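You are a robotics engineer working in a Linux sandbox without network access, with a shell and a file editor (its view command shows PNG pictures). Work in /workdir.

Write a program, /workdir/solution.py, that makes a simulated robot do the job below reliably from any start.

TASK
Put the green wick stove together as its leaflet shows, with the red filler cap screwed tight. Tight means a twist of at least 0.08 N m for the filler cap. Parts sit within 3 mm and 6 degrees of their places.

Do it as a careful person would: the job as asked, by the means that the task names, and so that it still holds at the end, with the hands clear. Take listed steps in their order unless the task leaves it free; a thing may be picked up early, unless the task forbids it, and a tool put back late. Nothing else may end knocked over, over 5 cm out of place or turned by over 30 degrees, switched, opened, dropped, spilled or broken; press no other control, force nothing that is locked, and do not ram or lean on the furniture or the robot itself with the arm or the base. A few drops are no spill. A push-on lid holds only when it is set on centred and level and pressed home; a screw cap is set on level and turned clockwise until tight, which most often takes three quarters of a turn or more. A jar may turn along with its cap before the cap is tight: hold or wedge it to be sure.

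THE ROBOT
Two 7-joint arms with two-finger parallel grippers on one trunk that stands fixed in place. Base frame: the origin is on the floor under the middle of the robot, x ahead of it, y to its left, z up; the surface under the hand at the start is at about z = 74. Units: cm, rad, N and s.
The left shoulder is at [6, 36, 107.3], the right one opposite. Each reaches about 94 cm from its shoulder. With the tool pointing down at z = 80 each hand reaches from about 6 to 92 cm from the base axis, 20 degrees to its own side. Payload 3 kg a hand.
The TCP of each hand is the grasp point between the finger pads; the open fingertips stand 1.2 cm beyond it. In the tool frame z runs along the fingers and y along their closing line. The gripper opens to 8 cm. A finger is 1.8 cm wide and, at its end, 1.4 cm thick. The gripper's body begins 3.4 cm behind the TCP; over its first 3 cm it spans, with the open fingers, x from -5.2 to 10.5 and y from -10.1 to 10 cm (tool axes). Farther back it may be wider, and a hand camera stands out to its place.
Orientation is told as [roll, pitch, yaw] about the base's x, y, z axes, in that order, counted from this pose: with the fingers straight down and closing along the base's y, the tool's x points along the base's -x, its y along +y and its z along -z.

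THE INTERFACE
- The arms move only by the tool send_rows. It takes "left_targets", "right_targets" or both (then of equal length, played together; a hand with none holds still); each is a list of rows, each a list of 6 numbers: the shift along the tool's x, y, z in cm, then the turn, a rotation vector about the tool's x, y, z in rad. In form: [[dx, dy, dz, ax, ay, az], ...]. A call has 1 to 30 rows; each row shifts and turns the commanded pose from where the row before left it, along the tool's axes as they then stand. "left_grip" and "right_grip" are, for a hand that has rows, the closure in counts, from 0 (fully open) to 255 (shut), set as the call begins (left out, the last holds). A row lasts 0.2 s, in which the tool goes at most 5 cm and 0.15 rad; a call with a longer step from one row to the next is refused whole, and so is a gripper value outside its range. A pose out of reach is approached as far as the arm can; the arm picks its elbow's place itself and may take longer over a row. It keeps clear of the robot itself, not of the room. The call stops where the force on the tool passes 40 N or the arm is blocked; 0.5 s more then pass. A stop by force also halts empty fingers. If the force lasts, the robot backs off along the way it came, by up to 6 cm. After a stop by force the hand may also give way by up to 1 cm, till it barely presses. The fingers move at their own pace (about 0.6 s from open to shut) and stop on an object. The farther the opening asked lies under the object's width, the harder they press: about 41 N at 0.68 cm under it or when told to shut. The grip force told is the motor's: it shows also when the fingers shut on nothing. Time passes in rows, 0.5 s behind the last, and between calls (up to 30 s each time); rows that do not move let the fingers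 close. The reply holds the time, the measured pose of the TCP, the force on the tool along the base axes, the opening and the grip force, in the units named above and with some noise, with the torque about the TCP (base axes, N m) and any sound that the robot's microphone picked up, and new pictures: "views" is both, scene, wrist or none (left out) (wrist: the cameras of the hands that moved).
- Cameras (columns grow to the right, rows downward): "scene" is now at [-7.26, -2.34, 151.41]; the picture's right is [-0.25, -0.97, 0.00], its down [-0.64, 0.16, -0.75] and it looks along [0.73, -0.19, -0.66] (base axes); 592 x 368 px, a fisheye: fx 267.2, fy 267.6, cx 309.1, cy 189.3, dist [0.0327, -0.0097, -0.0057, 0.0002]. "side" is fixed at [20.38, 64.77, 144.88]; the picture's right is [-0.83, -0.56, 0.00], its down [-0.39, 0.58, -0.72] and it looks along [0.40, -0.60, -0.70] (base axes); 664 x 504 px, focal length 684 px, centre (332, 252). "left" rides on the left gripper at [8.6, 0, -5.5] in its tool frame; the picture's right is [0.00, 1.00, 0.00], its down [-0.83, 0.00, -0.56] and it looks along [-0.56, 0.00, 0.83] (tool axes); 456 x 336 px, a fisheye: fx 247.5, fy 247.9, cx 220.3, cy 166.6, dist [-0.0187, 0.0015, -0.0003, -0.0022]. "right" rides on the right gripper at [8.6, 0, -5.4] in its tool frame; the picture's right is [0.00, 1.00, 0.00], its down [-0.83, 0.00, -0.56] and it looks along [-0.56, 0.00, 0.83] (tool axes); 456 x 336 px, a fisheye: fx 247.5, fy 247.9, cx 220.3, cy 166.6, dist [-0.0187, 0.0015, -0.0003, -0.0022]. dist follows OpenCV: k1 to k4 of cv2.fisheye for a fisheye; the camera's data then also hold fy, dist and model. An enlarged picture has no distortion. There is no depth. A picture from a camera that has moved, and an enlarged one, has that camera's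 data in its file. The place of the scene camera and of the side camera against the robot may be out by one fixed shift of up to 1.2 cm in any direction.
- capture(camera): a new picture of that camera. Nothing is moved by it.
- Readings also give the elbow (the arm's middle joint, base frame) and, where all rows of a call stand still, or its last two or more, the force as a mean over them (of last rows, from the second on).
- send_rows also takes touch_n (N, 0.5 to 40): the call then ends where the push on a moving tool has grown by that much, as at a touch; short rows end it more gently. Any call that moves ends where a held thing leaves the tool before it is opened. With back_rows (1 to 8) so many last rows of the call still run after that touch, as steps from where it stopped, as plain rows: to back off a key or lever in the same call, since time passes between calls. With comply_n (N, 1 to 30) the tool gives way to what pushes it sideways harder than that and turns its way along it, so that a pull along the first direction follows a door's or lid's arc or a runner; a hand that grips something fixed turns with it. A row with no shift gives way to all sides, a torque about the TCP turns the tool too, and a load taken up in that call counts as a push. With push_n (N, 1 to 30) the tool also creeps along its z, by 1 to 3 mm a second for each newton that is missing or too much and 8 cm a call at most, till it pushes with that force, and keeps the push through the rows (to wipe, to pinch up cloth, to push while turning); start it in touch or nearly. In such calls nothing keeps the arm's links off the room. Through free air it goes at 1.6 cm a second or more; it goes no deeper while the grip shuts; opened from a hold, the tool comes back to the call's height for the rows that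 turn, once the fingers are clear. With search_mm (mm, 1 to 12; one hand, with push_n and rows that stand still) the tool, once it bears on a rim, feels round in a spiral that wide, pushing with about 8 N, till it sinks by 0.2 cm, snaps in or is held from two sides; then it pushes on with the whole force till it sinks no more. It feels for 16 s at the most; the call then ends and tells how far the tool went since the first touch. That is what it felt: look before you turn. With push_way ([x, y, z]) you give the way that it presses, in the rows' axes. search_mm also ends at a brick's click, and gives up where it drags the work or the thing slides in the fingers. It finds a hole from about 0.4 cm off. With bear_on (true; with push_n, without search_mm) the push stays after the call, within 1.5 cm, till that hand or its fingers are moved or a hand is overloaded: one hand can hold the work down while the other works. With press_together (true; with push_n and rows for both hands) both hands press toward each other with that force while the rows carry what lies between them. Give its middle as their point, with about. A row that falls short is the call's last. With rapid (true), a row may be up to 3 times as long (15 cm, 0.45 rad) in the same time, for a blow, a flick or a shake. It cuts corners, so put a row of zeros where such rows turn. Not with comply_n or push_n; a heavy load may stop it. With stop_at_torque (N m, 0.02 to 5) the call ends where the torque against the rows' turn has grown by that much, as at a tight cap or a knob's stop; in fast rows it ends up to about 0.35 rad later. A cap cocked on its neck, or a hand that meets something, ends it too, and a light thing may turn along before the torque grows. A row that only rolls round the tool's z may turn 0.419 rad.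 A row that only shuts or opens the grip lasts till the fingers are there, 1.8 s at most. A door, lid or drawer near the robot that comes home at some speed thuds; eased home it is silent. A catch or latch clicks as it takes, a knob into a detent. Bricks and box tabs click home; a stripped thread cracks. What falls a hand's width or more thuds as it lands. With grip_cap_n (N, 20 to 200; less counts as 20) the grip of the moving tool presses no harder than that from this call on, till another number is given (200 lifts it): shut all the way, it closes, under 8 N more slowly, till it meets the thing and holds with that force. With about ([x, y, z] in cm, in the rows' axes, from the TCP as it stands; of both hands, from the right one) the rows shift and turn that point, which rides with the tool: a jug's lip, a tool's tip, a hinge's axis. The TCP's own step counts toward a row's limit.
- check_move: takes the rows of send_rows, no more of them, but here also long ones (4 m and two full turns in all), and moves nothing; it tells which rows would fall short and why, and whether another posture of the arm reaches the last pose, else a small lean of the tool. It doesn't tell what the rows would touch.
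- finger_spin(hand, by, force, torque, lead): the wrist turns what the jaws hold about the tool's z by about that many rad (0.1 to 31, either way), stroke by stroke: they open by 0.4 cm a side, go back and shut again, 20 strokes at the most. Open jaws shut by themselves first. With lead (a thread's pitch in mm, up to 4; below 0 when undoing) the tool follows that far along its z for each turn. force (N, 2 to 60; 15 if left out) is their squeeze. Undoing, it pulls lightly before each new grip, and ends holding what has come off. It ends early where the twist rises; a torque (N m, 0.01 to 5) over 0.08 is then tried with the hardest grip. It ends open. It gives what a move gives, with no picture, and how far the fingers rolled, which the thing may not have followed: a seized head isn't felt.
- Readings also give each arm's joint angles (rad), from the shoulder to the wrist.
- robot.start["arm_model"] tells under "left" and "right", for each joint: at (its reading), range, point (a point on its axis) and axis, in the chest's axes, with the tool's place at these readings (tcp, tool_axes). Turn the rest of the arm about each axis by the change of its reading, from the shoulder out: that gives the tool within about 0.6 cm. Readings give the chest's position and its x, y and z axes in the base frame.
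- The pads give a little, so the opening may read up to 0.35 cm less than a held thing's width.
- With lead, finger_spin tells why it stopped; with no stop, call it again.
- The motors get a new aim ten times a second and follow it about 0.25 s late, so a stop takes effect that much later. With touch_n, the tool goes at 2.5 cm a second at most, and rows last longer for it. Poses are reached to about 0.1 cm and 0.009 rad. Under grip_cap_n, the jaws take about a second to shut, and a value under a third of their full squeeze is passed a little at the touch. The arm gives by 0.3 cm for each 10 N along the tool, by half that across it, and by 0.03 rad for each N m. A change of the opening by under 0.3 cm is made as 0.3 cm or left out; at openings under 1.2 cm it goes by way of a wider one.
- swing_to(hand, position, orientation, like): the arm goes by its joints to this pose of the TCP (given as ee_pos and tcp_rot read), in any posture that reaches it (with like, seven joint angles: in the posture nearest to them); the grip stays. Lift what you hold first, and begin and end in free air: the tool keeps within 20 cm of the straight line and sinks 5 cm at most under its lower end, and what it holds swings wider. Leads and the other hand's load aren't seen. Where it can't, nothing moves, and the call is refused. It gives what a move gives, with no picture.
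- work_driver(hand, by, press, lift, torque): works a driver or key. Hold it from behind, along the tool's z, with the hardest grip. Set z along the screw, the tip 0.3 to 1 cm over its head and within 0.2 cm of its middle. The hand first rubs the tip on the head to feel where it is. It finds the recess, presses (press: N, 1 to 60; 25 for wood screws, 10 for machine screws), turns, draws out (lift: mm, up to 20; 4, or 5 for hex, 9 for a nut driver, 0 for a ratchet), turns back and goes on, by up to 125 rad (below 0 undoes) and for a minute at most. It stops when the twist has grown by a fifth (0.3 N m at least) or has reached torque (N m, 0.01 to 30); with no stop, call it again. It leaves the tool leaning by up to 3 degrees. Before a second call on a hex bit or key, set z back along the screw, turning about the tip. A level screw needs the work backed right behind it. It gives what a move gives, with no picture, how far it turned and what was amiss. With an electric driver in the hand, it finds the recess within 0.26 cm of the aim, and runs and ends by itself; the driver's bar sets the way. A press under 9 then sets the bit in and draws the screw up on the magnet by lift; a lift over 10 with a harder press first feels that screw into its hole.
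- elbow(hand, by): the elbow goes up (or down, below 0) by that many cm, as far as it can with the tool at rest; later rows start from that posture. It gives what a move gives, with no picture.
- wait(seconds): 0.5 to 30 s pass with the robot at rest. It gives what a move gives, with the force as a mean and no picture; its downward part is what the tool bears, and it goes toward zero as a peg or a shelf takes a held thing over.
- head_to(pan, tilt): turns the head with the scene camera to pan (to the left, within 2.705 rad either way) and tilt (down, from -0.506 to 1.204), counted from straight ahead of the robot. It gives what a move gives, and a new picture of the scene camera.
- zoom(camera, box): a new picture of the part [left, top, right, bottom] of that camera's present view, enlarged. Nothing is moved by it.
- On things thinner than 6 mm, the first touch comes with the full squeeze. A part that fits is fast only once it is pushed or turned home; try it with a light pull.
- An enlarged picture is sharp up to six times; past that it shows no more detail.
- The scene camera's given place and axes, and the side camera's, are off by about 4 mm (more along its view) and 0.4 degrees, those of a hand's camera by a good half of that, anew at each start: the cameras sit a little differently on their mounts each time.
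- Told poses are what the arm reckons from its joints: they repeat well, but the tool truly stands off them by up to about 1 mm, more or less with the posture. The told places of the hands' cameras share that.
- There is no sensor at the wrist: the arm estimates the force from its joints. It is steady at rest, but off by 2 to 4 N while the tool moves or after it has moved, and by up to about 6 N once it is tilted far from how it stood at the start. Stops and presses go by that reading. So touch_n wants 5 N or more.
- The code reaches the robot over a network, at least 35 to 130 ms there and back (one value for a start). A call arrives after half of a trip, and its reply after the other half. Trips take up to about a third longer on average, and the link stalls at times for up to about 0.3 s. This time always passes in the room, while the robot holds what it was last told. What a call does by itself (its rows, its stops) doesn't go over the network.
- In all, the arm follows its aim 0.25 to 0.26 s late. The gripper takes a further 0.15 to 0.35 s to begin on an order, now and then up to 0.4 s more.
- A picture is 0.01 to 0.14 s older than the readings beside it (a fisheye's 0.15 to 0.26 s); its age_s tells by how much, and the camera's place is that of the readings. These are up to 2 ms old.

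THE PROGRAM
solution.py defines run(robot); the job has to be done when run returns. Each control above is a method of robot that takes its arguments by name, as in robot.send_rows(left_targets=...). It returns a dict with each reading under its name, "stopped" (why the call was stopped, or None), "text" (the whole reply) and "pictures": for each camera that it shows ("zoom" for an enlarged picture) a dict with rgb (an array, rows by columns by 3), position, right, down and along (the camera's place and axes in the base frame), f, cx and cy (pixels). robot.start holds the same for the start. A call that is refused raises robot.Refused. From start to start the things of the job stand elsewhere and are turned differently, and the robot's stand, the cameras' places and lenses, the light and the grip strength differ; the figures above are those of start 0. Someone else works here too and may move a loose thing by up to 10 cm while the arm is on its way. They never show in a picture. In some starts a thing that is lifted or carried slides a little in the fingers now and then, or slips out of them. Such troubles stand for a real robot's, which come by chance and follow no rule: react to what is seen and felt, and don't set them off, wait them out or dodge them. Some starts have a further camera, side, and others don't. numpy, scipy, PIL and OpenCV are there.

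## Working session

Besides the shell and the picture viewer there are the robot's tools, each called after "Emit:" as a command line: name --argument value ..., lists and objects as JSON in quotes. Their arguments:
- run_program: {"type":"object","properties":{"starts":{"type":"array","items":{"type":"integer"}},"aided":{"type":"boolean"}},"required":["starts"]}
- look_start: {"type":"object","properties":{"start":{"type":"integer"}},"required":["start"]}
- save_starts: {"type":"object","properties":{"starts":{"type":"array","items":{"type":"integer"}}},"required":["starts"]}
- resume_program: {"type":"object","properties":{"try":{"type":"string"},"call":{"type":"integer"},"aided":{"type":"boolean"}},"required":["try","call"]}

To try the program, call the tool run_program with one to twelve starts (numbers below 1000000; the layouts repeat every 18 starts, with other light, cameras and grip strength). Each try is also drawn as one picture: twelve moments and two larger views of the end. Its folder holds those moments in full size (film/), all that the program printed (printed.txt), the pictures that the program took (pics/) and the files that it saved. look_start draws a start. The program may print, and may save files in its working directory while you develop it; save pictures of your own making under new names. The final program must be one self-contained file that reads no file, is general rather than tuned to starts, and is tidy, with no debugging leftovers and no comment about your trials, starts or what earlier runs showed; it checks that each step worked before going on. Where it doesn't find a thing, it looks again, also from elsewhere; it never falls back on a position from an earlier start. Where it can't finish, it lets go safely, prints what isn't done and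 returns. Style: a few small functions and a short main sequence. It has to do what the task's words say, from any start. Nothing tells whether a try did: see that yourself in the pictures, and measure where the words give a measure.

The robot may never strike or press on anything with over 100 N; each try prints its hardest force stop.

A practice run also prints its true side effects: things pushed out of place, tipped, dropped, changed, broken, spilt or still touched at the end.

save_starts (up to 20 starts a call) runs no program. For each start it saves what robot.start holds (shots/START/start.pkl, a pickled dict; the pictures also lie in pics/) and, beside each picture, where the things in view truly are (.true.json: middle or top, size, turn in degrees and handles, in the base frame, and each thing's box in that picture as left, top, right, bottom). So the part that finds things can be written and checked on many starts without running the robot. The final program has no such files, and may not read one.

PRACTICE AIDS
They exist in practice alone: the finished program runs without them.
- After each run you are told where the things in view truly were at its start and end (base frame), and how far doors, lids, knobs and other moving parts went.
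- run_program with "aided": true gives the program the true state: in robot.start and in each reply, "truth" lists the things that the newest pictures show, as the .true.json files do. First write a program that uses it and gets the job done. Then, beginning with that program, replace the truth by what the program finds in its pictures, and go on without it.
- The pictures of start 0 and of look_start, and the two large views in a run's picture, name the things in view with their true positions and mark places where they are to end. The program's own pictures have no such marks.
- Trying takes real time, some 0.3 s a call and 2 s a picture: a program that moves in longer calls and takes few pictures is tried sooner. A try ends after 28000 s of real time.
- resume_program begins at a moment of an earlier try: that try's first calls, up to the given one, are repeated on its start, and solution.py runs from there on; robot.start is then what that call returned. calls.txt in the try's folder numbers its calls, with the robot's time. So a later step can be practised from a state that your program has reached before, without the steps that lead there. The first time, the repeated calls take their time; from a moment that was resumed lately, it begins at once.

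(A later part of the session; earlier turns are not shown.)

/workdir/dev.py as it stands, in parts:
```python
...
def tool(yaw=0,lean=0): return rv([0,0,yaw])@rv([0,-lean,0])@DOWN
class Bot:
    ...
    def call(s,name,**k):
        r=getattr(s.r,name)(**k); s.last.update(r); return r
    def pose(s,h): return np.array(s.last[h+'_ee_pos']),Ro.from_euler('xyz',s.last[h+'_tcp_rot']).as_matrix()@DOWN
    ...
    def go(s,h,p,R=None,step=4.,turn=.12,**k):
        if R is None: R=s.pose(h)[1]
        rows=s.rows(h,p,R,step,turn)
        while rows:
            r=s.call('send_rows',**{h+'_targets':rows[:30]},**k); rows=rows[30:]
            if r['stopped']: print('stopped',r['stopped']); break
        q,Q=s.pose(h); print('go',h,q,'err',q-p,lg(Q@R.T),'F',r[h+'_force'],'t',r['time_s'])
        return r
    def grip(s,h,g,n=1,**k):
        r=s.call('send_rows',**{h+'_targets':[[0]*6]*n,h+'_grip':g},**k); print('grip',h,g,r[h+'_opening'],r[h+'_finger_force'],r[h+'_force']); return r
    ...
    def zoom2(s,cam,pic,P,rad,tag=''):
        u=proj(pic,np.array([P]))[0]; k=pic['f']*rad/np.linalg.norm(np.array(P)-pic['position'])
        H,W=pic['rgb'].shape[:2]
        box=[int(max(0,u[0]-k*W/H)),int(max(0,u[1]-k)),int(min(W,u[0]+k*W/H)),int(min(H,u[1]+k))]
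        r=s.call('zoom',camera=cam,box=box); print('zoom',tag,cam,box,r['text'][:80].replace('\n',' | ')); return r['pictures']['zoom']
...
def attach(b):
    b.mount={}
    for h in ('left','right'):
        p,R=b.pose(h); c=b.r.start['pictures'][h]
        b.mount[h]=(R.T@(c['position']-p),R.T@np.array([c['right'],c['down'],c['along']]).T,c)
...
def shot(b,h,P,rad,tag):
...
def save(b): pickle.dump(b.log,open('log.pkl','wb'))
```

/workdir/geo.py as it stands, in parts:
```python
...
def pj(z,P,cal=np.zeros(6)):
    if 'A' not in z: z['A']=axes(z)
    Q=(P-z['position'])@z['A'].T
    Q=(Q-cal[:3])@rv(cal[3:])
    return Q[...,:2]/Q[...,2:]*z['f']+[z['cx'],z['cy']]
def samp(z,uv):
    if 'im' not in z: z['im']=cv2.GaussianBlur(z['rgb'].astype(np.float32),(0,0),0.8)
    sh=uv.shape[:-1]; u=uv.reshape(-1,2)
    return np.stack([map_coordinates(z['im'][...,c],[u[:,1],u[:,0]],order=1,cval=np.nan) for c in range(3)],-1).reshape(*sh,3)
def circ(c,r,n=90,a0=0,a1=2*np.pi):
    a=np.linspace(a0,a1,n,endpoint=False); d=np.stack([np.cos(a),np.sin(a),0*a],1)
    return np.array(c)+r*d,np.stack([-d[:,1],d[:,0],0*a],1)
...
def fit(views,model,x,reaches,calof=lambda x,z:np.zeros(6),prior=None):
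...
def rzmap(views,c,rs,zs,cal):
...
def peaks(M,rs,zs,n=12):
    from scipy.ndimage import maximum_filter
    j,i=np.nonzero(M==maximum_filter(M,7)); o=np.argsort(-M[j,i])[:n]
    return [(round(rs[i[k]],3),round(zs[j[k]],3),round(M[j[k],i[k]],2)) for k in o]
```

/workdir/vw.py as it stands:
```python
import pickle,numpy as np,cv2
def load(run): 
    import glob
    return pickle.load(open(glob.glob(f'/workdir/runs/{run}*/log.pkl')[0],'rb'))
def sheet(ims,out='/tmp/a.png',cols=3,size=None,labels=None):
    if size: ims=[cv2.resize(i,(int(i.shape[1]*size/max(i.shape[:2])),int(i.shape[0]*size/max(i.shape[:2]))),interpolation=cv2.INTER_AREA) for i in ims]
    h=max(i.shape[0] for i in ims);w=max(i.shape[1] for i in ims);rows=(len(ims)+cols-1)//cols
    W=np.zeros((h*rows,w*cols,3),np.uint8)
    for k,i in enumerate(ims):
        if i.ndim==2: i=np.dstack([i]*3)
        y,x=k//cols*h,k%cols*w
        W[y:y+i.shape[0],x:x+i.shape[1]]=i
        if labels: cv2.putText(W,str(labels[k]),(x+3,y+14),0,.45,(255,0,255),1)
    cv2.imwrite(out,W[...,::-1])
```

View /tmp/a.png

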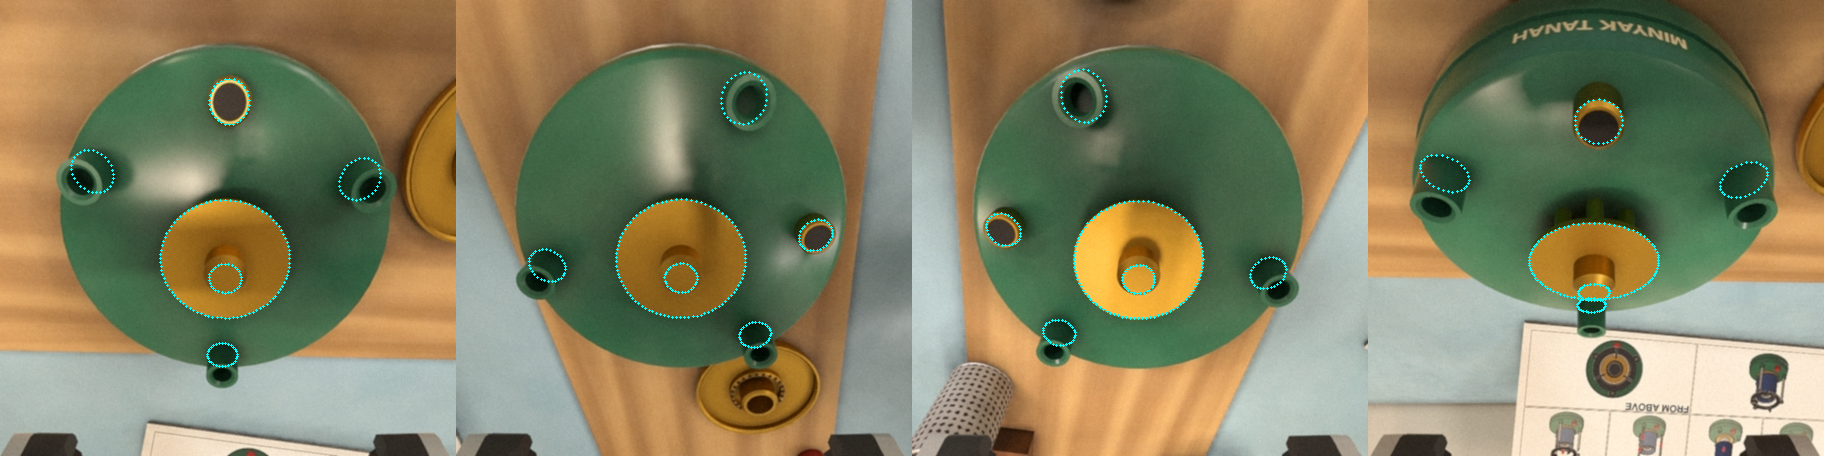

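View /tmp/b.png

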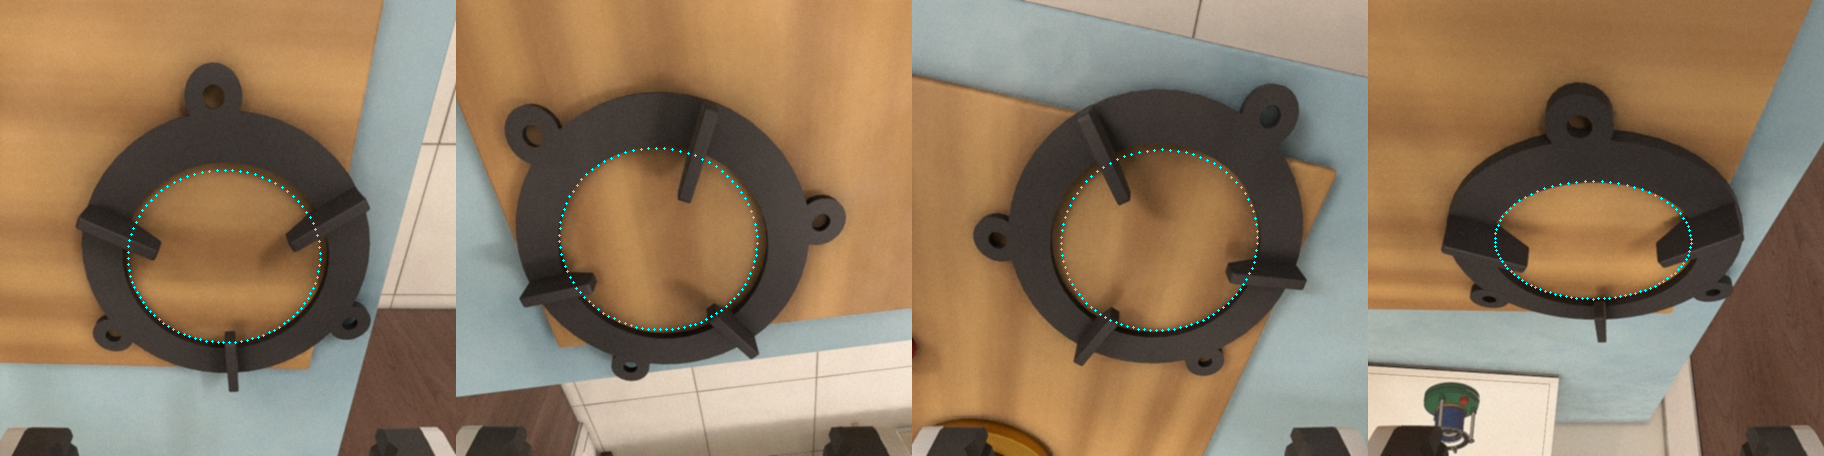

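```bash
cd /workdir; python3 - <<'E'
from geo import *
L=load('005'); cal=np.load('/tmp/cal.npy')
P=lambda M,rs,zs,n=10:print([tuple(map(float,p)) for p in peaks(M,rs,zs,n)])
V=L[19:23]; c=np.array([63.175,32.517])
rs=np.arange(6.5,8.2,.02); zs=np.arange(74.5,76.,.02); P(rzmap(V,c,rs,zs,cal),rs,zs,3)
# ortho view of the support's top
def ortho(z,c,h,half,cal,n=600):
    g=np.linspace(-half,half,n); X,Y=np.meshgrid(g,-g)
    return np.nan_to_num(samp(z,pj(z,np.stack([X+c[0],Y+c[1],0*X+h],-1),cal))).astype(np.uint8)
ims=[]
for h in (75.5,77.3):
    im=np.mean([ortho(z,c,h,10,cal) for z in V[:3]],0); im=np.clip((im/255)**.6*300,0,255).astype(np.uint8)
    for k in range(0,601,30): cv2.line(im,(k,296),(k,304),(255,0,0)); cv2.line(im,(296,k),(304,k),(255,0,0))
    ims.append(im)
sheet(ims,cols=2)
a=np.radians(184)
y=fit(V,lambda x,z:circ(x[:3],x[3],40),[c[0]+8*np.cos(a),c[1]+8*np.sin(a),75.5,.45],[5,4,3,2],lambda x,z:cal); print(y,np.linalg.norm(y[:2]-c))
rs=np.arange(.2,1.6,.01); zs=np.arange(74.5,76.,.02); P(rzmap(V,y[:2],rs,zs,cal),rs,zs,5)
print('right')
V=L[31:35]
x=fit(V,lambda x,z:circ([x[0],x[1],83.4],x[2]),[53.4,-47,1.95,0,0,0,0,0,0],[8,6,4,3,2],lambda x,z:x[3:],lambda x:x[3:]/[.03,.03,.03,.001,.001,.001]); print(x); cal=x[3:]
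rs=np.arange(1.5,2.3,.01); zs=np.arange(74.5,84,.02); P(rzmap(V,x[:2],rs,zs,cal),rs,zs,6)
V=L[27:31]
y=fit(V,lambda x,z:circ(x[:3],x[3]),[46,-22.4,84.05,2.6],[8,6,4,3,2],lambda x,z:cal); print(y)
rs=np.arange(2.2,3.2,.01); zs=np.arange(74.5,84.5,.02); P(rzmap(V,y[:2],rs,zs,cal),rs,zs,6)
V=L[23:27]
y=fit(V,lambda x,z:circ(x[:3],x[3]),[68.8,-34.1,85.2,5.],[8,6,4,3,2],lambda x,z:cal); print(y)
rs=np.arange(4.3,5.3,.01); zs=np.arange(74.5,85.7,.02); P(rzmap(V,y[:2],rs,zs,cal),rs,zs,6)
V=L[36:43:2]
y=fit(V,lambda x,z:circ(x[:3],x[3]),[48.7,-36.1,88.7,.6],[8,6,4,3,2],lambda x,z:cal); print(y)
rs=np.arange(.05,.8,.01); zs=np.arange(88,90.5,.02); P(rzmap(V,y[:2],rs,zs,cal),rs,zs,6)
sheet([L[i]['rgb'] for i in (41,47,48,49)],'/tmp/b.png',cols=4,size=456)
E
```

```text
[(7.7, 75.1, 0.67), (6.7, 74.54, 0.16), (6.56, 74.56, 0.16)]
median res 0.23352995468200988
[54.951 32.023 75.451  0.442] 8.239084835567501
[(0.45, 75.46, 0.88), (1.2, 75.48, 0.63), (1.27, 75.14, 0.6), (0.31, 75.18, 0.57), (1.35, 75.72, 0.36)]
right
median res 0.16794301724084643
[ 53.467 -46.983   2.166   0.26    0.56   -2.501   0.005  -0.021   0.016]
[(2.17, 83.4, 1.0), (2.18, 74.5, 0.58), (2.2, 74.7, 0.56), (2.27, 75.12, 0.49), (2.13, 80.56, 0.44), (2.14, 80.24, 0.44)]
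median res 0.7910210875607733
[ 46.104 -22.232  84.327   2.947]
[(2.97, 84.36, 0.96), (3.02, 84.16, 0.93), (3.14, 84.18, 0.9), (3.13, 84.3, 0.89), (3.07, 84.4, 0.89), (2.8, 83.44, 0.71)]
median res 0.837008694342219
[ 68.887 -34.077  85.812   5.321]
[(5.26, 85.54, 0.74), (5.24, 85.38, 0.71), (5.17, 74.5, 0.39), (5.02, 74.5, 0.39), (4.98, 74.86, 0.37), (4.82, 75.22, 0.36)]
median res 0.1821143367212606
[ 48.682 -36.044  89.507   0.67 ]
[(0.65, 89.5, 0.61), (0.4, 90.08, 0.48), (0.39, 89.52, 0.45), (0.4, 90.24, 0.44), (0.31, 90.46, 0.43), (0.47, 89.98, 0.4)]
```

View /tmp/a.png

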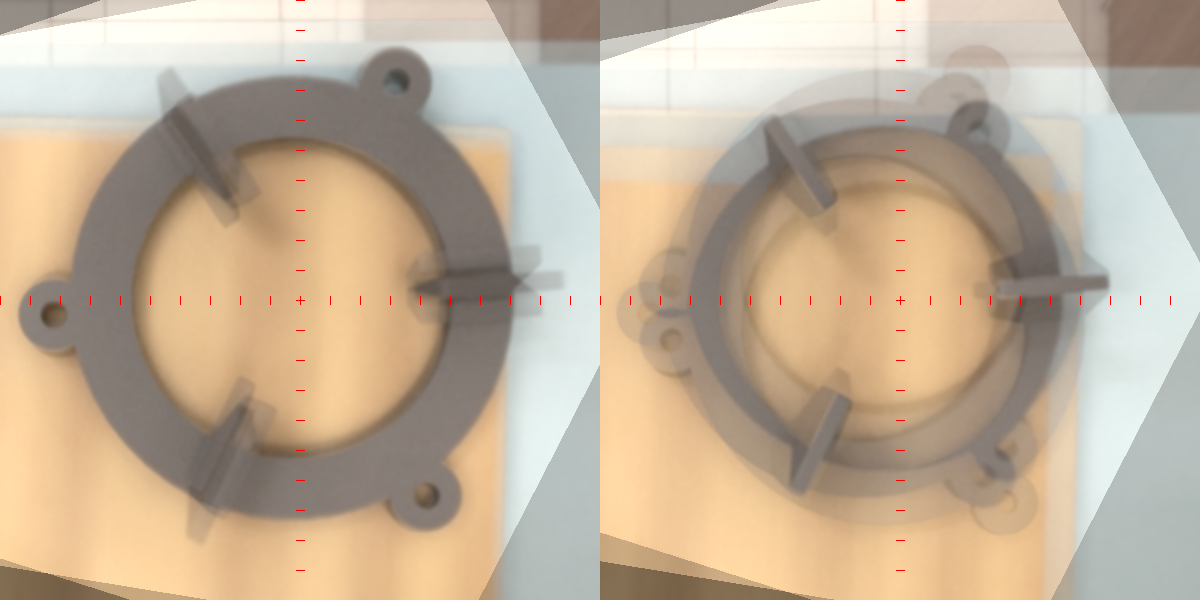

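View /tmp/b.png

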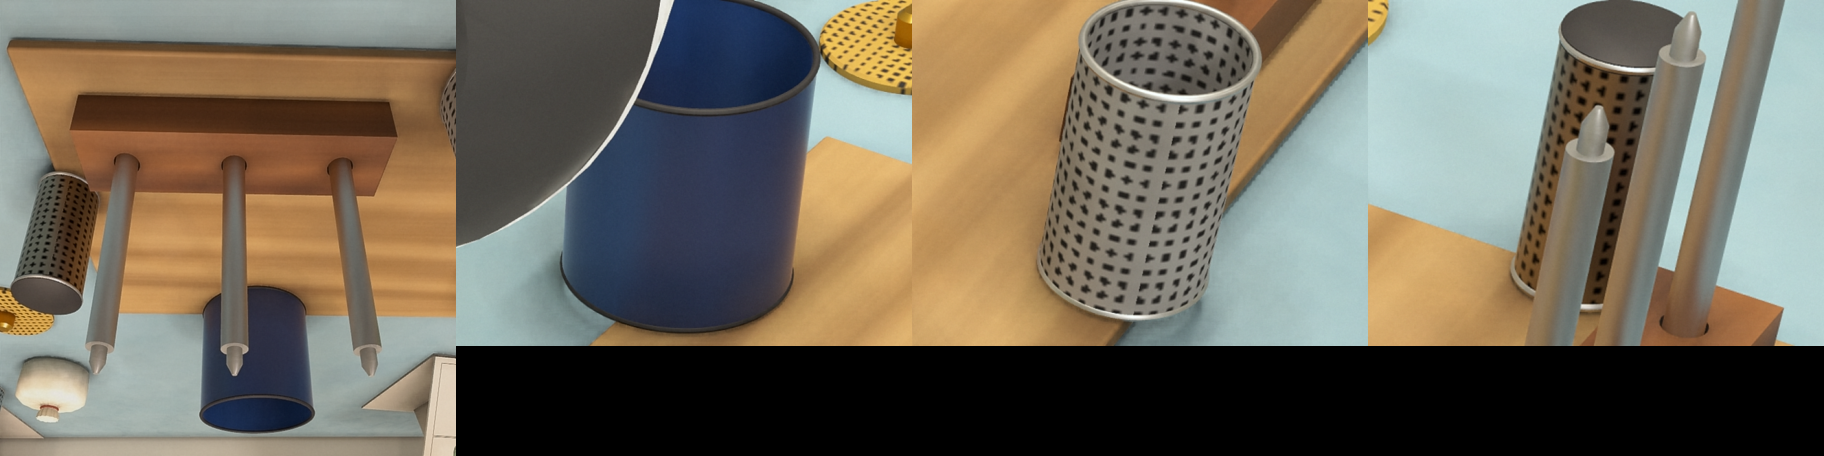

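```bash
cd /workdir; python3 - <<'E'
import geo
from geo import *
L=load('005')
P=lambda M,rs,zs,n=10:print([tuple(map(float,p)) for p in peaks(M,rs,zs,n)])
V=L[31:35]
pr=lambda x:np.repeat(x[3:]/[.1,.1,.1,.004,.004,.004]*.3,100)
x=fit(V,lambda x,z:circ([x[0],x[1],83.4],x[2]),[53.4,-47,1.95,0,0,0,0,0,0],[8,6,4,3,2],lambda x,z:x[3:],pr); print(x); cal=x[3:]
rs=np.arange(1.5,2.3,.01); zs=np.arange(74.5,84,.02); P(rzmap(V,x[:2],rs,zs,cal),rs,zs,6)
V=L[27:31]
y=fit(V,lambda x,z:circ(x[:3],x[3]),[46,-22.4,84.05,2.6],[8,6,4,3,2],lambda x,z:cal); print(y)
rs=np.arange(2.2,3.2,.01); zs=np.arange(74.5,84.5,.02); P(rzmap(V,y[:2],rs,zs,cal),rs,zs,6)
zs=np.arange(74.5,75.5,.02); P(rzmap(V,y[:2],rs,zs,cal),rs,zs,4)
V=L[23:27]
y=fit(V,lambda x,z:circ(x[:3],x[3]),[68.8,-34.1,85.2,5.],[8,6,4,3,2],lambda x,z:cal); print(y)
rs=np.arange(4.3,5.3,.01); zs=np.arange(74.5,85.7,.02); P(rzmap(V,y[:2],rs,zs,cal),rs,zs,6)
V=L[36:43:2]
y=fit(V,lambda x,z:circ(x[:3],x[3]),[48.7,-36.1,88.7,.6],[8,6,4,3,2],lambda x,z:cal); print(y)
rs=np.arange(.05,.8,.01); zs=np.arange(88,90.5,.02); P(rzmap(V,y[:2],rs,zs,cal),rs,zs,6)
E
cat > solution.py <<'E'
import sys,os; sys.path.insert(0,'/workdir')
from dev import *
def run(robot):
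    b=Bot(robot); attach(b); b.last_scene=robot.start['pictures']['scene']
    T={t['name']:t for t in robot.start['truth']}
    C=lambda n:np.array(T[n]['centre'])
    def tell(r): print('   ',' | '.join(l for l in r['text'].split('\n') if not any(k in l for k in ('joint','elbow','chest','head pan','right_' if h=='left' else 'left_'))))
    def truth(n):
        r=b.call('capture',camera='side')
        for t in r['truth']:
            if t['name']==n: print('TRUE',n,t['centre'],t['yaw'],t['tilt'],t['foot_top_z'])
    B=np.array([57.44,-4.58,74.9]); a=-.02
    h='left'
    b.go('right',[48,-50,108])
    c=C('filler cap')
    b.go(h,[c[0],c[1],90],tool(0)); b.go(h,[c[0],c[1],76.45],tool(0),step=2)
    shot(b,'side',c,5,'capopen')
    tell(b.grip(h,255,n=5))
    b.go(h,[c[0],c[1],90],tool(0)); truth('filler cap')
    shot(b,h,b.pose(h)[0],3.5,'cap held'); shot(b,'side',b.pose(h)[0],5,'cap held')
    N=B+7.4*np.array([-np.cos(a),-np.sin(a),0])
    b.go(h,N+[0,0,15],tool(0)); b.go(h,N+[0,0,8.5],tool(0)); b.go(h,N+[0,0,8.5],tool(0))
    shot(b,h,b.pose(h)[0]-[0,0,1.5],3.5,'cap over')
    tell(b.go(h,N+[0,0,5.5],tool(0),step=.25,touch_n=6)); truth('filler cap')
    shot(b,'side',b.pose(h)[0],5,'cap on')
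    for k in range(4):
        r=b.call('finger_spin',hand=h,by=6.28,force=20,torque=0.15,lead=2); tell(r); truth('filler cap');truth('stove base')
        if 'rose' in r['text'] or r['stopped']: break
    shot(b,'side',b.pose(h)[0],5,'cap on')
    b.grip(h,100); b.go(h,b.pose(h)[0]+[0,0,12])
    save(b)
E
```

```text
median res 0.08688222127446278
[ 53.454 -46.98    1.924  -0.091   0.029  -0.004  -0.001  -0.002  -0.   ]
[(1.98, 83.24, 0.93), (1.91, 75.36, 0.59), (1.87, 75.3, 0.58), (1.87, 75.1, 0.58), (1.82, 74.9, 0.58), (1.84, 75.0, 0.58)]
median res 0.7520726108410378
[ 46.027 -22.219  84.126   2.613]
[(2.63, 84.18, 0.95), (2.73, 84.02, 0.91), (2.73, 84.2, 0.9), (2.79, 84.14, 0.89), (2.84, 84.0, 0.86), (2.76, 74.94, 0.78)]
[(2.76, 74.94, 0.78), (2.7, 75.1, 0.75), (2.8, 75.28, 0.74), (2.6, 75.42, 0.71)]
median res 0.40378396192790145
[ 68.865 -34.025  85.375   4.929]
[(4.94, 85.4, 0.97), (4.64, 85.34, 0.81), (4.91, 85.16, 0.78), (4.72, 85.38, 0.77), (4.89, 74.84, 0.76), (4.8, 85.26, 0.66)]
median res 0.46991968552740704
[ 48.71  -36.041  89.115   0.596]
[(0.11, 90.32, 0.67), (0.6, 89.16, 0.65), (0.36, 89.62, 0.47), (0.38, 89.72, 0.46), (0.31, 89.92, 0.44), (0.31, 89.06, 0.43)]
```

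Emit:
run_program --starts '[0]' --aided true

```text
start 0: the program ran to its end; ended at 105 s after 28 calls; force stops 0; side effects: none; picture: runs/006_start0/film.png
truly, at the start (base frame, cm): stove base middle [57.4, -4.5, 79.3], turned -91.0 degrees; burner ring middle [53.3, 12.1, 76.1], turned -91.0 degrees; inner chimney middle [53.4, -47.0, 79.1], turned 24.0 degrees; outer chimney middle [46.0, -22.4, 79.5], turned 165.0 degrees; heat shield middle [68.8, -34.1, 80.1], turned -82.0 degrees; stove leg middle [48.8, -30.3, 82.5], turned -91.0 degrees; stove leg middle [48.7, -36.1, 82.5], turned -91.0 degrees; stove leg middle [48.5, -41.9, 82.5], turned -91.0 degrees; pan support middle [62.0, 32.6, 76.1], turned 94.0 degrees; filler cap middle [48.2, 23.7, 75.7], turned 125.0 degrees; stove parts board middle [57.4, -4.5, 75.8], turned -91.0 degrees; stove leaflet middle [92.4, 6.3, 87.3], turned -102.0 degrees; sieve disc middle [69.5, -58.5, 75.0], turned -90.0 degrees
truly, at the end (base frame, cm): stove base middle [57.1, -4.4, 79.3], turned -92.0 degrees; burner ring middle [53.3, 12.1, 76.1], turned -91.0 degrees; inner chimney middle [53.4, -47.0, 79.1], turned 24.0 degrees; outer chimney middle [46.0, -22.3, 79.5], turned 165.0 degrees; heat shield middle [68.8, -34.1, 80.1], turned -82.0 degrees; stove leg middle [48.8, -30.3, 82.5], turned -91.0 degrees; stove leg middle [48.7, -36.1, 82.5], turned -91.0 degrees; stove leg middle [48.5, -41.9, 82.5], turned -91.0 degrees; pan support middle [62.0, 32.6, 76.1], turned 94.0 degrees; filler cap middle [49.7, -4.2, 80.8], turned -166.0 degrees; stove parts board middle [57.4, -4.5, 75.8], turned -91.0 degrees; sieve disc middle [69.5, -58.5, 75.0], turned -90.0 degrees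; stove leaflet middle [92.4, 6.3, 87.3], turned -102.0 degrees
02] [ 0.002  0.005 -0.   ] F [1.7, 0.5, -2.3] t 8.9
TRUE filler cap [48.2, 23.7, 89.3] 125.0 0 [88.4, 90.1]
go left [50.12 -4.45 89.9 ] err [ 0.079 -0.018  0.   ] [ 0.005 -0.002  0.002] F [1.0, 0.1, -1.0] t 11.2
go left [49.98 -4.44 83.34] err [-0.061 -0.008 -0.06 ] [-0.003  0.002  0.002] F [0.6, -1.0, 0.2] t 12.3
go left [50.07 -4.41 83.46] err [0.029 0.022 0.06 ] [-0.002  0.002  0.002] F [-0.2, -1.3, -0.7] t 13.1
stopped stopped in row 6 (left hand): the force on the tool changed by as much as was asked; the commanded pose now lies on the row's line, as far along as the tool got
go left [50.1  -4.44 82.5 ] err [ 0.059 -0.008  2.1  ] [-0.002  0.002  0.002] F [0.8, -1.3, 0.4] t 14.8
    time_s: 14.8 | left_ee_pos: [50.1, -4.44, 82.5] | left_tcp_rot: [-0.002, 0.002, 0.002] | left_force: [0.8, -1.3, 0.4] | left_moment: [0.06, 0.07, 0.2] | left_opening: 2.81 | left_finger_force: 40.9 | stopped in row 6 (left hand): the force on the tool changed by as much as was asked; the commanded pose now lies on the row's line, as far along as the tool got
TRUE filler cap [50.0, -4.4, 81.8] 125.0 0 [80.9, 82.6]
    time_s: 34.6 | left_ee_pos: [49.74, -4.25, 82.41] | left_tcp_rot: [0.0, 0.008, 3.138] | left_force: [1.2, -2.6, 0.9] | left_mean force: [0.91, -2.67, 0.56] | left_moment: [0.47, 0.23, -0.02] | left_opening: 4.42 | left_finger_force: 0.1 | fingers rolled: 6.283 | strokes: 3
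TRUE filler cap [49.7, -4.2, 81.3] 133.0 0 [80.5, 82.2]
TRUE stove base [57.1, -4.5, 79.3] -92.0 0 [74.9, 83.7]
    time_s: 64.6 | left_ee_pos: [49.68, -4.24, 82.13] | left_tcp_rot: [0.002, 0.01, 3.133] | left_force: [1.7, -0.4, -2.8] | left_mean force: [1.54, -0.37, -2.98] | left_moment: [0.14, 0.34, 0.05] | left_opening: 4.39 | left_finger_force: 0.0 | fingers rolled: 6.283 | strokes: 4
TRUE filler cap [49.7, -4.2, 81.0] 135.0 0 [80.2, 81.9]
TRUE stove base [57.1, -4.5, 79.3] -92.0 0 [74.9, 83.7]
    time_s: 102.3 | left_ee_pos: [49.69, -4.22, 81.93] | left_tcp_rot: [0.005, 0.0, -1.198] | left_force: [-0.6, -1.0, -0.8] | left_mean force: [-0.33, -1.12, -0.72] | left_moment: [0.09, -0.02, 0.19] | left_opening: 4.32 | left_finger_force: 0.0 | fingers rolled: 5.166 | strokes: 5 | stopped: the twist at the wrist rose to the torque asked for
TRUE filler cap [49.7, -4.2, 80.8] -166.0 0 [79.9, 81.6]
TRUE stove base [57.1, -4.4, 79.3] -92.0 0 [74.9, 83.7]
grip left 100 4.92 0.1 [-0.5, -1.1, -0.8]
go left [49.64 -4.23 93.95] err [-0.06 -0.01  0.02] [-0.002 -0.001  0.002] F [0.3, -0.1, -0.4] t 104.6
```

```bash
cd /workdir; head -12 runs/006_start0/printed.txt; python3 - <<'E'
from geo import *
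L=load('006'); sheet([z['rgb'] for z in L],cols=3,size=420,labels=[z['tag'] for z in L])
E
```

```text
go right [ 47.92 -50.05 107.98] err [-0.08 -0.05 -0.02] [ 0.002  0.    -0.   ] F [-0.7, -0.8, -0.4] t 1.4
go left [48.15 23.77 90.04] err [-0.05  0.07  0.04] [-0.002 -0.002 -0.002] F [0.8, -2.1, -0.8] t 3.3
go left [48.27 23.66 76.53] err [ 0.07 -0.04  0.08] [0. 0. 0.] F [0.5, -1.8, 0.6] t 5.3
grip left 255 2.81 41.0 [1.1, -1.4, 0.1]
    time_s: 7.5 | left_ee_pos: [48.24, 23.68, 76.49] | left_tcp_rot: [0.0, 0.0, 0.0] | left_force: [1.1, -1.4, 0.1] | left_mean force: [1.06, -1.57, 0.03] | left_moment: [0.14, 0.24, -0.13] | left_opening: 2.81 | left_finger_force: 41.0
go left [48.25 23.65 89.98] err [ 0.05 -0.05 -0.02] [ 0.002  0.005 -0.   ] F [1.7, 0.5, -2.3] t 8.9
TRUE filler cap [48.2, 23.7, 89.3] 125.0 0 [88.4, 90.1]
go left [50.12 -4.45 89.9 ] err [ 0.079 -0.018  0.   ] [ 0.005 -0.002  0.002] F [1.0, 0.1, -1.0] t 11.2
go left [49.98 -4.44 83.34] err [-0.061 -0.008 -0.06 ] [-0.003  0.002  0.002] F [0.6, -1.0, 0.2] t 12.3
go left [50.07 -4.41 83.46] err [0.029 0.022 0.06 ] [-0.002  0.002  0.002] F [-0.2, -1.3, -0.7] t 13.1
stopped stopped in row 6 (left hand): the force on the tool changed by as much as was asked; the commanded pose now lies on the row's line, as far along as the tool got
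go left [50.1  -4.44 82.5 ] err [ 0.059 -0.008  2.1  ] [-0.002  0.002  0.002] F [0.8, -1.3, 0.4] t 14.8
```

View /tmp/a.png

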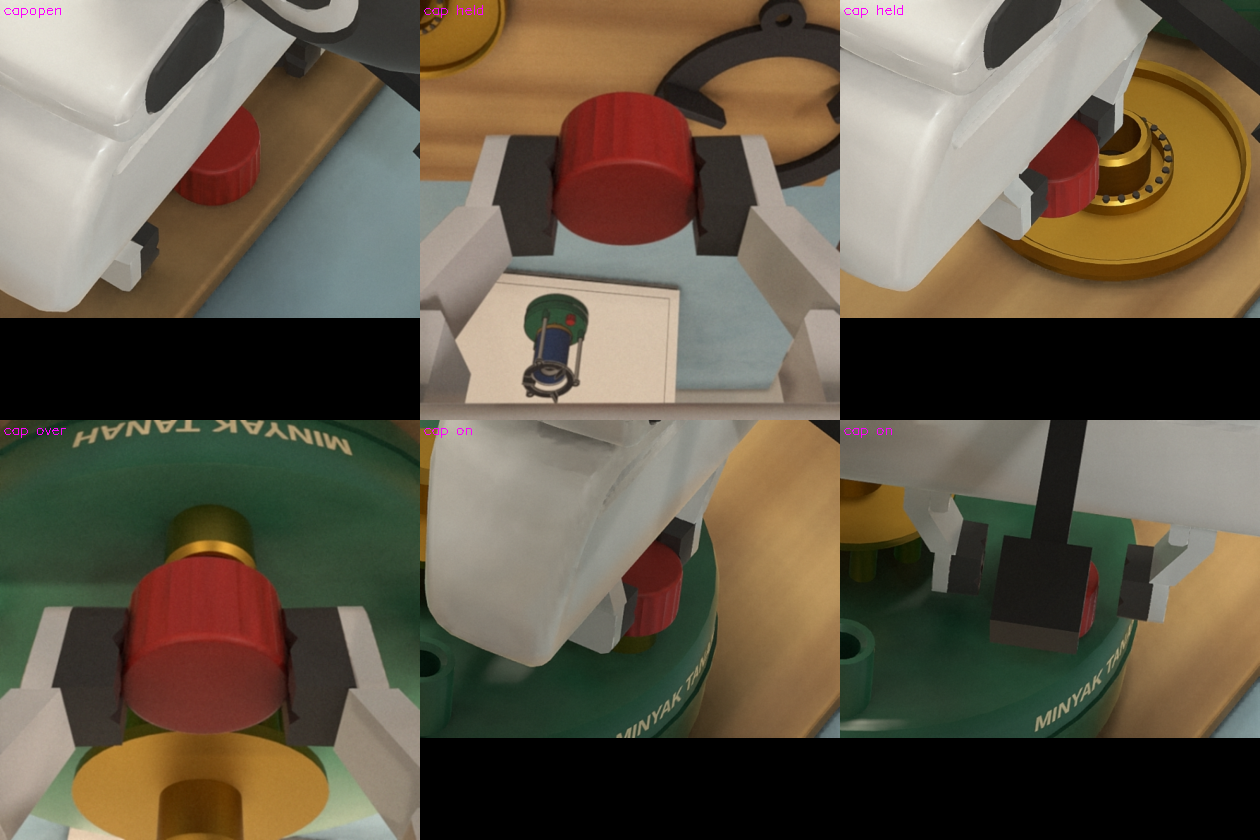

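```bash
cd /workdir; tail -3 runs/006_start0/calls.txt; cat >> dev.py <<'E'
def tell(r,h): print('   ',' | '.join(l[:150] for l in r['text'].split('\n') if not any(k in l for k in ('joint','elbow','chest','head pan','right_' if h=='left' else 'left_'))))
def truth(b,n=None,cam='side'):
    r=b.call('capture',camera=cam); o=[]
    for t in r['truth']:
        if t['name'] in n: print('TRUE',t['name'],t['centre'],t['yaw'],t['tilt'],t['foot_top_z']); o.append(t)
    return o
E
cat > solution.py <<'E'
import sys,os; sys.path.insert(0,'/workdir')
from dev import *
def run(robot):
    b=Bot(robot)
    b.mount={}
    for h in ('left','right'):
        c=b.call('capture',camera=h)['pictures'][h]; p,R=b.pose(h)
        b.mount[h]=(R.T@(c['position']-p),R.T@np.array([c['right'],c['down'],c['along']]).T,c)
    robot.start['pictures']['side']=b.call('capture',camera='side')['pictures']['side']
    B=np.array([57.13,-4.47,74.9]); a=-.035
    def put(h,name,c,B,tcpz,seat,over,grip0,off=np.zeros(3),yaw=0,yaw2=None,grip1=None):
        R=tool(yaw); P=np.array([c[0],c[1],74.9+tcpz])+off
        b.go(h,[P[0],P[1],100],R,**{h+'_grip':grip0}); b.go(h,P+[0,0,3],R); b.go(h,P,R,step=.5,touch_n=8)
        b.grip(h,255,n=5); z0=b.pose(h)[0]-[c[0],c[1],74.9]
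        b.go(h,b.pose(h)[0]+[0,0,3],R,step=1);b.go(h,[P[0],P[1],B[2]+over+tcpz],R); truth(b,[name])
        shot(b,h,b.pose(h)[0]+[0,0,-3],8,name+' held')
        R2=tool(yaw if yaw2 is None else yaw2); z0=R2@R.T@z0
        b.go(h,B+z0+[0,0,over],R2,step=3); b.go(h,B+z0+[0,0,over],R2); truth(b,[name])
        if over-seat>4: b.go(h,B+z0+[0,0,seat+2.2],R2,step=.5,touch_n=6)
        shot(b,h,B+[0,0,seat+2],6,name+' over')
        r=b.go(h,B+z0+[0,0,seat-1],R2,step=.25,touch_n=6); print('foot',b.pose(h)[0][2]-z0[2]-B[2]); truth(b,[name,'stove base'])
        b.grip(h,grip1 or grip0,n=3); b.go(h,b.pose(h)[0]+[0,0,3],R2,step=1); b.go(h,b.pose(h)[0]+[0,0,8],R2); truth(b,[name,'stove base'])
    h='left'
    b.go(h,[48.2,23.7,90],tool(0),left_grip=100); b.go(h,[48.2,23.7,78]); b.go(h,[48.2,23.7,74.5],step=.2,touch_n=6); b.go(h,[48.2,23.7,90])
    put('left','burner ring',[53.3,12.05],B,2.6,7.2,10.5,90)
    b.go('left',[50,35,105],tool(0))
    put('right','inner chimney',[53.4,-47],B,7.0,7.6,11.5,60)
    put('right','outer chimney',[46,-22.33],B,7.7,7.6,17.5,0)
    put('right','heat shield',[68.83,-34.07],B,10.2,7.6,18,170,off=np.array([0,-4.8,0]),grip1=205)
    shot(b,'side',B+[0,0,12],12,'done')
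    save(b)
E
```

```text
26 102.5 s zoom
27 103.5 s send_rows
28 104.6 s send_rows
```

Emit:
resume_program --try "006_start0" --call 28 --aided true

```text
start 0: the program ran to its end; ended at 204 s after 83 calls; force stops 0; side effects: none; picture: runs/007_start0/film.png
truly, at the start (base frame, cm): stove base middle [57.4, -4.5, 79.3], turned -91.0 degrees; burner ring middle [53.3, 12.1, 76.1], turned -91.0 degrees; inner chimney middle [53.4, -47.0, 79.1], turned 24.0 degrees; outer chimney middle [46.0, -22.4, 79.5], turned 165.0 degrees; heat shield middle [68.8, -34.1, 80.1], turned -82.0 degrees; stove leg middle [48.8, -30.3, 82.5], turned -91.0 degrees; stove leg middle [48.7, -36.1, 82.5], turned -91.0 degrees; stove leg middle [48.5, -41.9, 82.5], turned -91.0 degrees; pan support middle [62.0, 32.6, 76.1], turned 94.0 degrees; filler cap middle [48.2, 23.7, 75.7], turned 125.0 degrees; stove parts board middle [57.4, -4.5, 75.8], turned -91.0 degrees; stove leaflet middle [92.4, 6.3, 87.3], turned -102.0 degrees; sieve disc middle [69.5, -58.5, 75.0], turned -90.0 degrees
truly, at the end (base frame, cm): stove base middle [57.1, -4.4, 79.3], turned -92.0 degrees; burner ring middle [61.2, 15.9, 76.1], turned -88.0 degrees; inner chimney middle [59.8, 2.6, 81.8], turned -25.0 degrees; outer chimney middle [56.8, -5.0, 86.7], turned 153.0 degrees; heat shield middle [57.2, -4.9, 86.6], turned -75.0 degrees; stove leg middle [48.8, -30.3, 82.5], turned -91.0 degrees; stove leg middle [48.7, -36.1, 82.5], turned -91.0 degrees; stove leg middle [48.5, -41.9, 82.5], turned -91.0 degrees; pan support middle [62.0, 32.6, 76.1], turned 94.0 degrees; filler cap middle [49.7, -4.2, 80.8], turned -166.0 degrees; stove parts board middle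 [57.4, -4.5, 75.8], turned -91.0 degrees; stove leaflet middle [92.4, 6.3, 87.3], turned -102.0 degrees
the tool changed by as much as was asked; the commanded pose now lies on the row's line, as far along as the tool got
go right [57.26 -4.43 92.42] err [0.07 0.04 3.17] [ 0.003 -0.002  0.   ] F [0.0, -0.8, -0.7] t 176.8
foot 9.769999999999996
TRUE stove base [57.1, -4.4, 79.3] -92.0 0 [74.9, 83.7]
TRUE outer chimney [57.6, -4.3, 86.9] 152.0 3 [82.1, 91.6]
grip right 0 7.99 0.2 [-0.2, -0.8, -0.9]
go right [57.27 -4.56 95.48] err [ 0.03 -0.09  0.08] [ 0.005  0.004 -0.002] F [0.3, -1.0, -0.9] t 179.5
go right [ 57.31  -4.52 103.37] err [ 0.04  0.04 -0.11] [-0.007  0.     0.   ] F [-0.2, 0.3, -1.9] t 180.5
TRUE stove base [57.1, -4.4, 79.3] -92.0 0 [74.9, 83.7]
TRUE outer chimney [57.3, -4.2, 86.7] 152.0 0 [82.1, 91.3]
go right [ 68.68 -38.82  99.91] err [-0.15  0.05 -0.09] [0.01  0.002 0.002] F [-0.8, 2.9, -0.5] t 183.1
go right [ 68.91 -38.97  88.09] err [ 0.08 -0.1  -0.01] [-0.003  0.    -0.005] F [0.3, -1.1, 0.4] t 184.4
go right [ 68.84 -38.84  85.14] err [0.01 0.03 0.04] [-0.004 -0.     0.001] F [0.7, 0.1, 0.7] t 186.2
grip right 255 0.26 41.3 [1.8, -0.8, 0.8]
go right [ 68.84 -38.86  88.06] err [-0.02  0.01 -0.08] [-0.     0.005  0.004] F [-0.1, -0.5, -3.2] t 189.3
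go right [ 68.8  -38.87 103.1 ] err [-0.03  0.   -0.  ] [-0.003  0.003 -0.005] F [0.6, 0.9, -2.8] t 190.7
TRUE heat shield [68.7, -34.1, 98.1] -81.0 0 [92.8, 103.3]
go right [ 57.05  -9.2  103.2 ] err [-0.11  0.07  0.06] [ 0.003 -0.005  0.002] F [0.8, -2.5, -3.9] t 193.6
go right [ 57.19  -9.33 103.1 ] err [ 0.03 -0.06 -0.04] [ 0.005 -0.005  0.002] F [1.0, -0.9, -3.5] t 194.3
TRUE heat shield [57.1, -4.6, 98.1] -81.0 0 [92.9, 103.3]
go right [57.12 -9.33 94.95] err [-0.04 -0.06  0.01] [-0.005  0.005  0.001] F [1.5, -1.4, -2.0] t 198.3
stopped stopped in row 7 (right hand): the force on the tool changed by as much as was asked; the commanded pose now lies on the row's line, as far along as the tool got
go right [57.24 -9.27 93.94] err [ 0.08 -0.    2.2 ] [ 0.007 -0.002  0.002] F [2.0, -0.3, -2.6] t 200.4
foot 8.799999999999997
TRUE stove base [57.1, -4.4, 79.3] -92.0 0 [74.9, 83.7]
TRUE heat shield [57.2, -4.4, 89.0] -81.0 1 [83.7, 94.3]
grip right 205 1.55 0.1 [1.7, -0.2, -1.2]
go right [57.14 -9.24 96.87] err [ 0.02 -0.01 -0.09] [0.    0.    0.002] F [0.4, 0.5, -2.1] t 203.2
go right [ 57.2   -9.25 104.97] err [ 0.06 -0.01  0.1 ] [ 0.     0.002 -0.009] F [-0.4, 0.0, -0.3] t 204.2
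TRUE stove base [57.1, -4.4, 79.3] -92.0 0 [74.9, 83.7]
TRUE heat shield [57.2, -4.9, 86.6] -75.0 24 [79.1, 94.2]
```

```bash
cd /workdir; head -52 runs/007_start0/printed.txt | cut -c1-130; python3 - <<'E'
from geo import *
L=load('007'); sheet([z['rgb'] for z in L],cols=5,size=340,labels=[z['tag'] for z in L])
E
```

```text
go left [48.25 23.66 90.03] err [ 0.05 -0.04  0.03] [ 0.002 -0.007  0.   ] F [-0.5, -1.6, -0.6] t 107.6
go left [48.19 23.69 77.96] err [-0.01 -0.01 -0.04] [0.002 0.005 0.   ] F [-0.1, -1.4, -0.3] t 109.0
stopped stopped in row 12 (left hand): the force on the tool changed by as much as was asked; the commanded pose now lies on the r
go left [48.18 23.7  76.15] err [-0.02  0.    1.65] [-0.     0.    -0.002] F [1.6, 0.5, 0.4] t 112.0
go left [48.14 23.69 89.93] err [-0.06 -0.01 -0.07] [-0.    -0.002  0.002] F [0.5, -0.8, -1.2] t 113.3
go left [ 53.35  12.02 100.03] err [ 0.05 -0.03  0.03] [0.    0.    0.001] F [1.1, -1.6, 1.1] t 114.9
go left [53.25 12.15 80.52] err [-0.05  0.1   0.02] [-0.003 -0.002 -0.   ] F [0.4, -1.6, 0.3] t 116.5
stopped stopped in row 7 (left hand): the force on the tool changed by as much as was asked; the commanded pose now lies on the ro
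go left [53.38 12.02 78.6 ] err [ 0.08 -0.03  1.1 ] [-0.005  0.005  0.   ] F [0.0, -1.1, -0.7] t 118.3
grip left 255 0.0 32.0 [0.2, -0.5, -1.7]
go left [53.28 12.09 81.59] err [-0.01  0.05 -0.09] [ 0.     0.002 -0.002] F [0.6, -1.8, -0.5] t 121.7
go left [53.31 12.   88.  ] err [ 0.01 -0.05  0.  ] [0.    0.002 0.   ] F [2.4, -0.4, -1.6] t 122.6
TRUE burner ring [61.2, 15.9, 76.1] -88.0 0 [74.9, 77.3]
go left [57.16 -4.45 89.22] err [0.04 0.03 0.04] [ 0.003 -0.002  0.002] F [0.2, 1.1, -0.6] t 124.5
go left [57.12 -4.49 89.2 ] err [-0.   -0.01  0.02] [ 0.002 -0.004  0.   ] F [1.0, 1.0, -1.7] t 125.3
TRUE burner ring [61.2, 15.9, 76.1] -88.0 0 [74.9, 77.3]
go left [57.08 -4.54 84.91] err [-0.04 -0.06  0.03] [-0.007 -0.002 -0.   ] F [1.4, -0.4, -0.6] t 129.6
foot 6.22999999999999
TRUE stove base [57.1, -4.5, 79.3] -92.0 0 [74.9, 83.7]
TRUE burner ring [61.2, 15.9, 76.1] -88.0 0 [74.9, 77.3]
grip left 90 5.21 0.1 [1.4, -0.1, -1.3]
go left [57.1  -4.5  87.87] err [0.02 0.04 0.  ] [0.004 0.005 0.002] F [1.6, -0.8, -0.8] t 132.3
go left [57.13 -4.53 95.87] err [ 0.03 -0.03  0.  ] [0. 0. 0.] F [1.3, 0.0, -1.7] t 133.4
TRUE stove base [57.1, -4.5, 79.3] -92.0 0 [74.9, 83.7]
TRUE burner ring [61.2, 15.9, 76.1] -88.0 0 [74.9, 77.3]
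go left [ 50.06  35.08 104.89] err [ 0.06  0.08 -0.11] [-0.007 -0.002 -0.003] F [0.0, -1.6, -1.8] t 136.2
go right [ 53.37 -47.   100.04] err [-0.03  0.    0.04] [-0.002  0.001  0.002] F [-0.9, -0.6, -0.3] t 137.4
go right [ 53.5  -46.96  84.91] err [0.1  0.04 0.01] [0.    0.    0.002] F [-0.6, 0.4, 0.6] t 138.7
go right [ 53.38 -47.12  81.84] err [-0.02 -0.12 -0.06] [ 0.     0.002 -0.007] F [-0.4, 1.2, 0.2] t 140.7
grip right 255 3.99 41.6 [-0.3, 1.4, 0.2]
go right [ 53.4  -47.08  84.83] err [ 0.03  0.03 -0.01] [0.    0.    0.002] F [-0.6, 0.9, -1.1] t 143.8
go right [ 53.33 -47.01  93.48] err [-0.07 -0.01  0.08] [0.    0.    0.002] F [-0.3, -0.8, -1.7] t 145.1
TRUE inner chimney [53.3, -47.0, 90.8] 25.0 0 [86.5, 95.1]
go right [57.28 -4.53 93.36] err [0.18 0.05 0.02] [ 0.    -0.002  0.   ] F [0.3, -1.5, -1.2] t 148.8
go right [57.04 -4.61 93.3 ] err [-0.06 -0.03 -0.04] [0.    0.    0.002] F [0.4, -0.8, -1.6] t 149.5
TRUE inner chimney [57.0, -4.6, 90.6] 24.0 0 [86.4, 94.9]
stopped stopped in row 20 (right hand): the force on the tool changed by as much as was asked; the commanded pose now lies on the 
go right [57.12 -4.59 89.02] err [ 0.02 -0.01  0.58] [ 0.     0.    -0.007] F [0.3, -0.8, -1.7] t 154.3
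foot 7.179999999999993
TRUE stove base [57.1, -4.4, 79.3] -92.0 0 [74.9, 83.7]
TRUE inner chimney [57.1, -4.6, 86.4] 24.0 0 [82.1, 90.6]
grip right 60 6.07 0.1 [0.1, -0.8, -1.4]
go right [57.04 -4.6  92.  ] err [-0.07 -0.01 -0.02] [ 0.    -0.002  0.002] F [1.6, 0.3, -1.9] t 157.1
go right [ 57.08  -4.68 100.02] err [ 0.04 -0.08  0.02] [ 0.    -0.002  0.002] F [1.3, -1.0, -1.3] t 158.1
TRUE stove base [57.1, -4.4, 79.3] -92.0 0 [74.9, 83.7]
TRUE inner chimney [57.1, -4.6, 86.3] 24.0 0 [82.1, 90.6]
go right [ 45.87 -22.25  99.98] err [-0.13  0.08 -0.02] [ 0.001  0.004 -0.005] F [-0.8, 0.1, 1.0] t 160.1
go right [ 46.01 -22.26  85.63] err [0.01 0.07 0.03] [-0.002 -0.     0.004] F [-2.5, -1.8, 0.4] t 161.5
go right [ 46.06 -22.33  82.64] err [0.06 0.   0.04] [-0.002 -0.002 -0.005] F [0.4, 0.3, -0.4] t 163.4
grip right 255 5.81 41.0 [0.4, 0.6, -0.7]
go right [ 46.05 -22.37  85.66] err [-0.01 -0.04  0.01] [0.004 0.002 0.003] F [-0.1, 1.2, -1.8] t 167.3
go right [ 45.95 -22.34  99.99] err [-0.05 -0.01 -0.11] [0.002 0.004 0.003] F [-0.1, -0.6, -2.4] t 168.6
```

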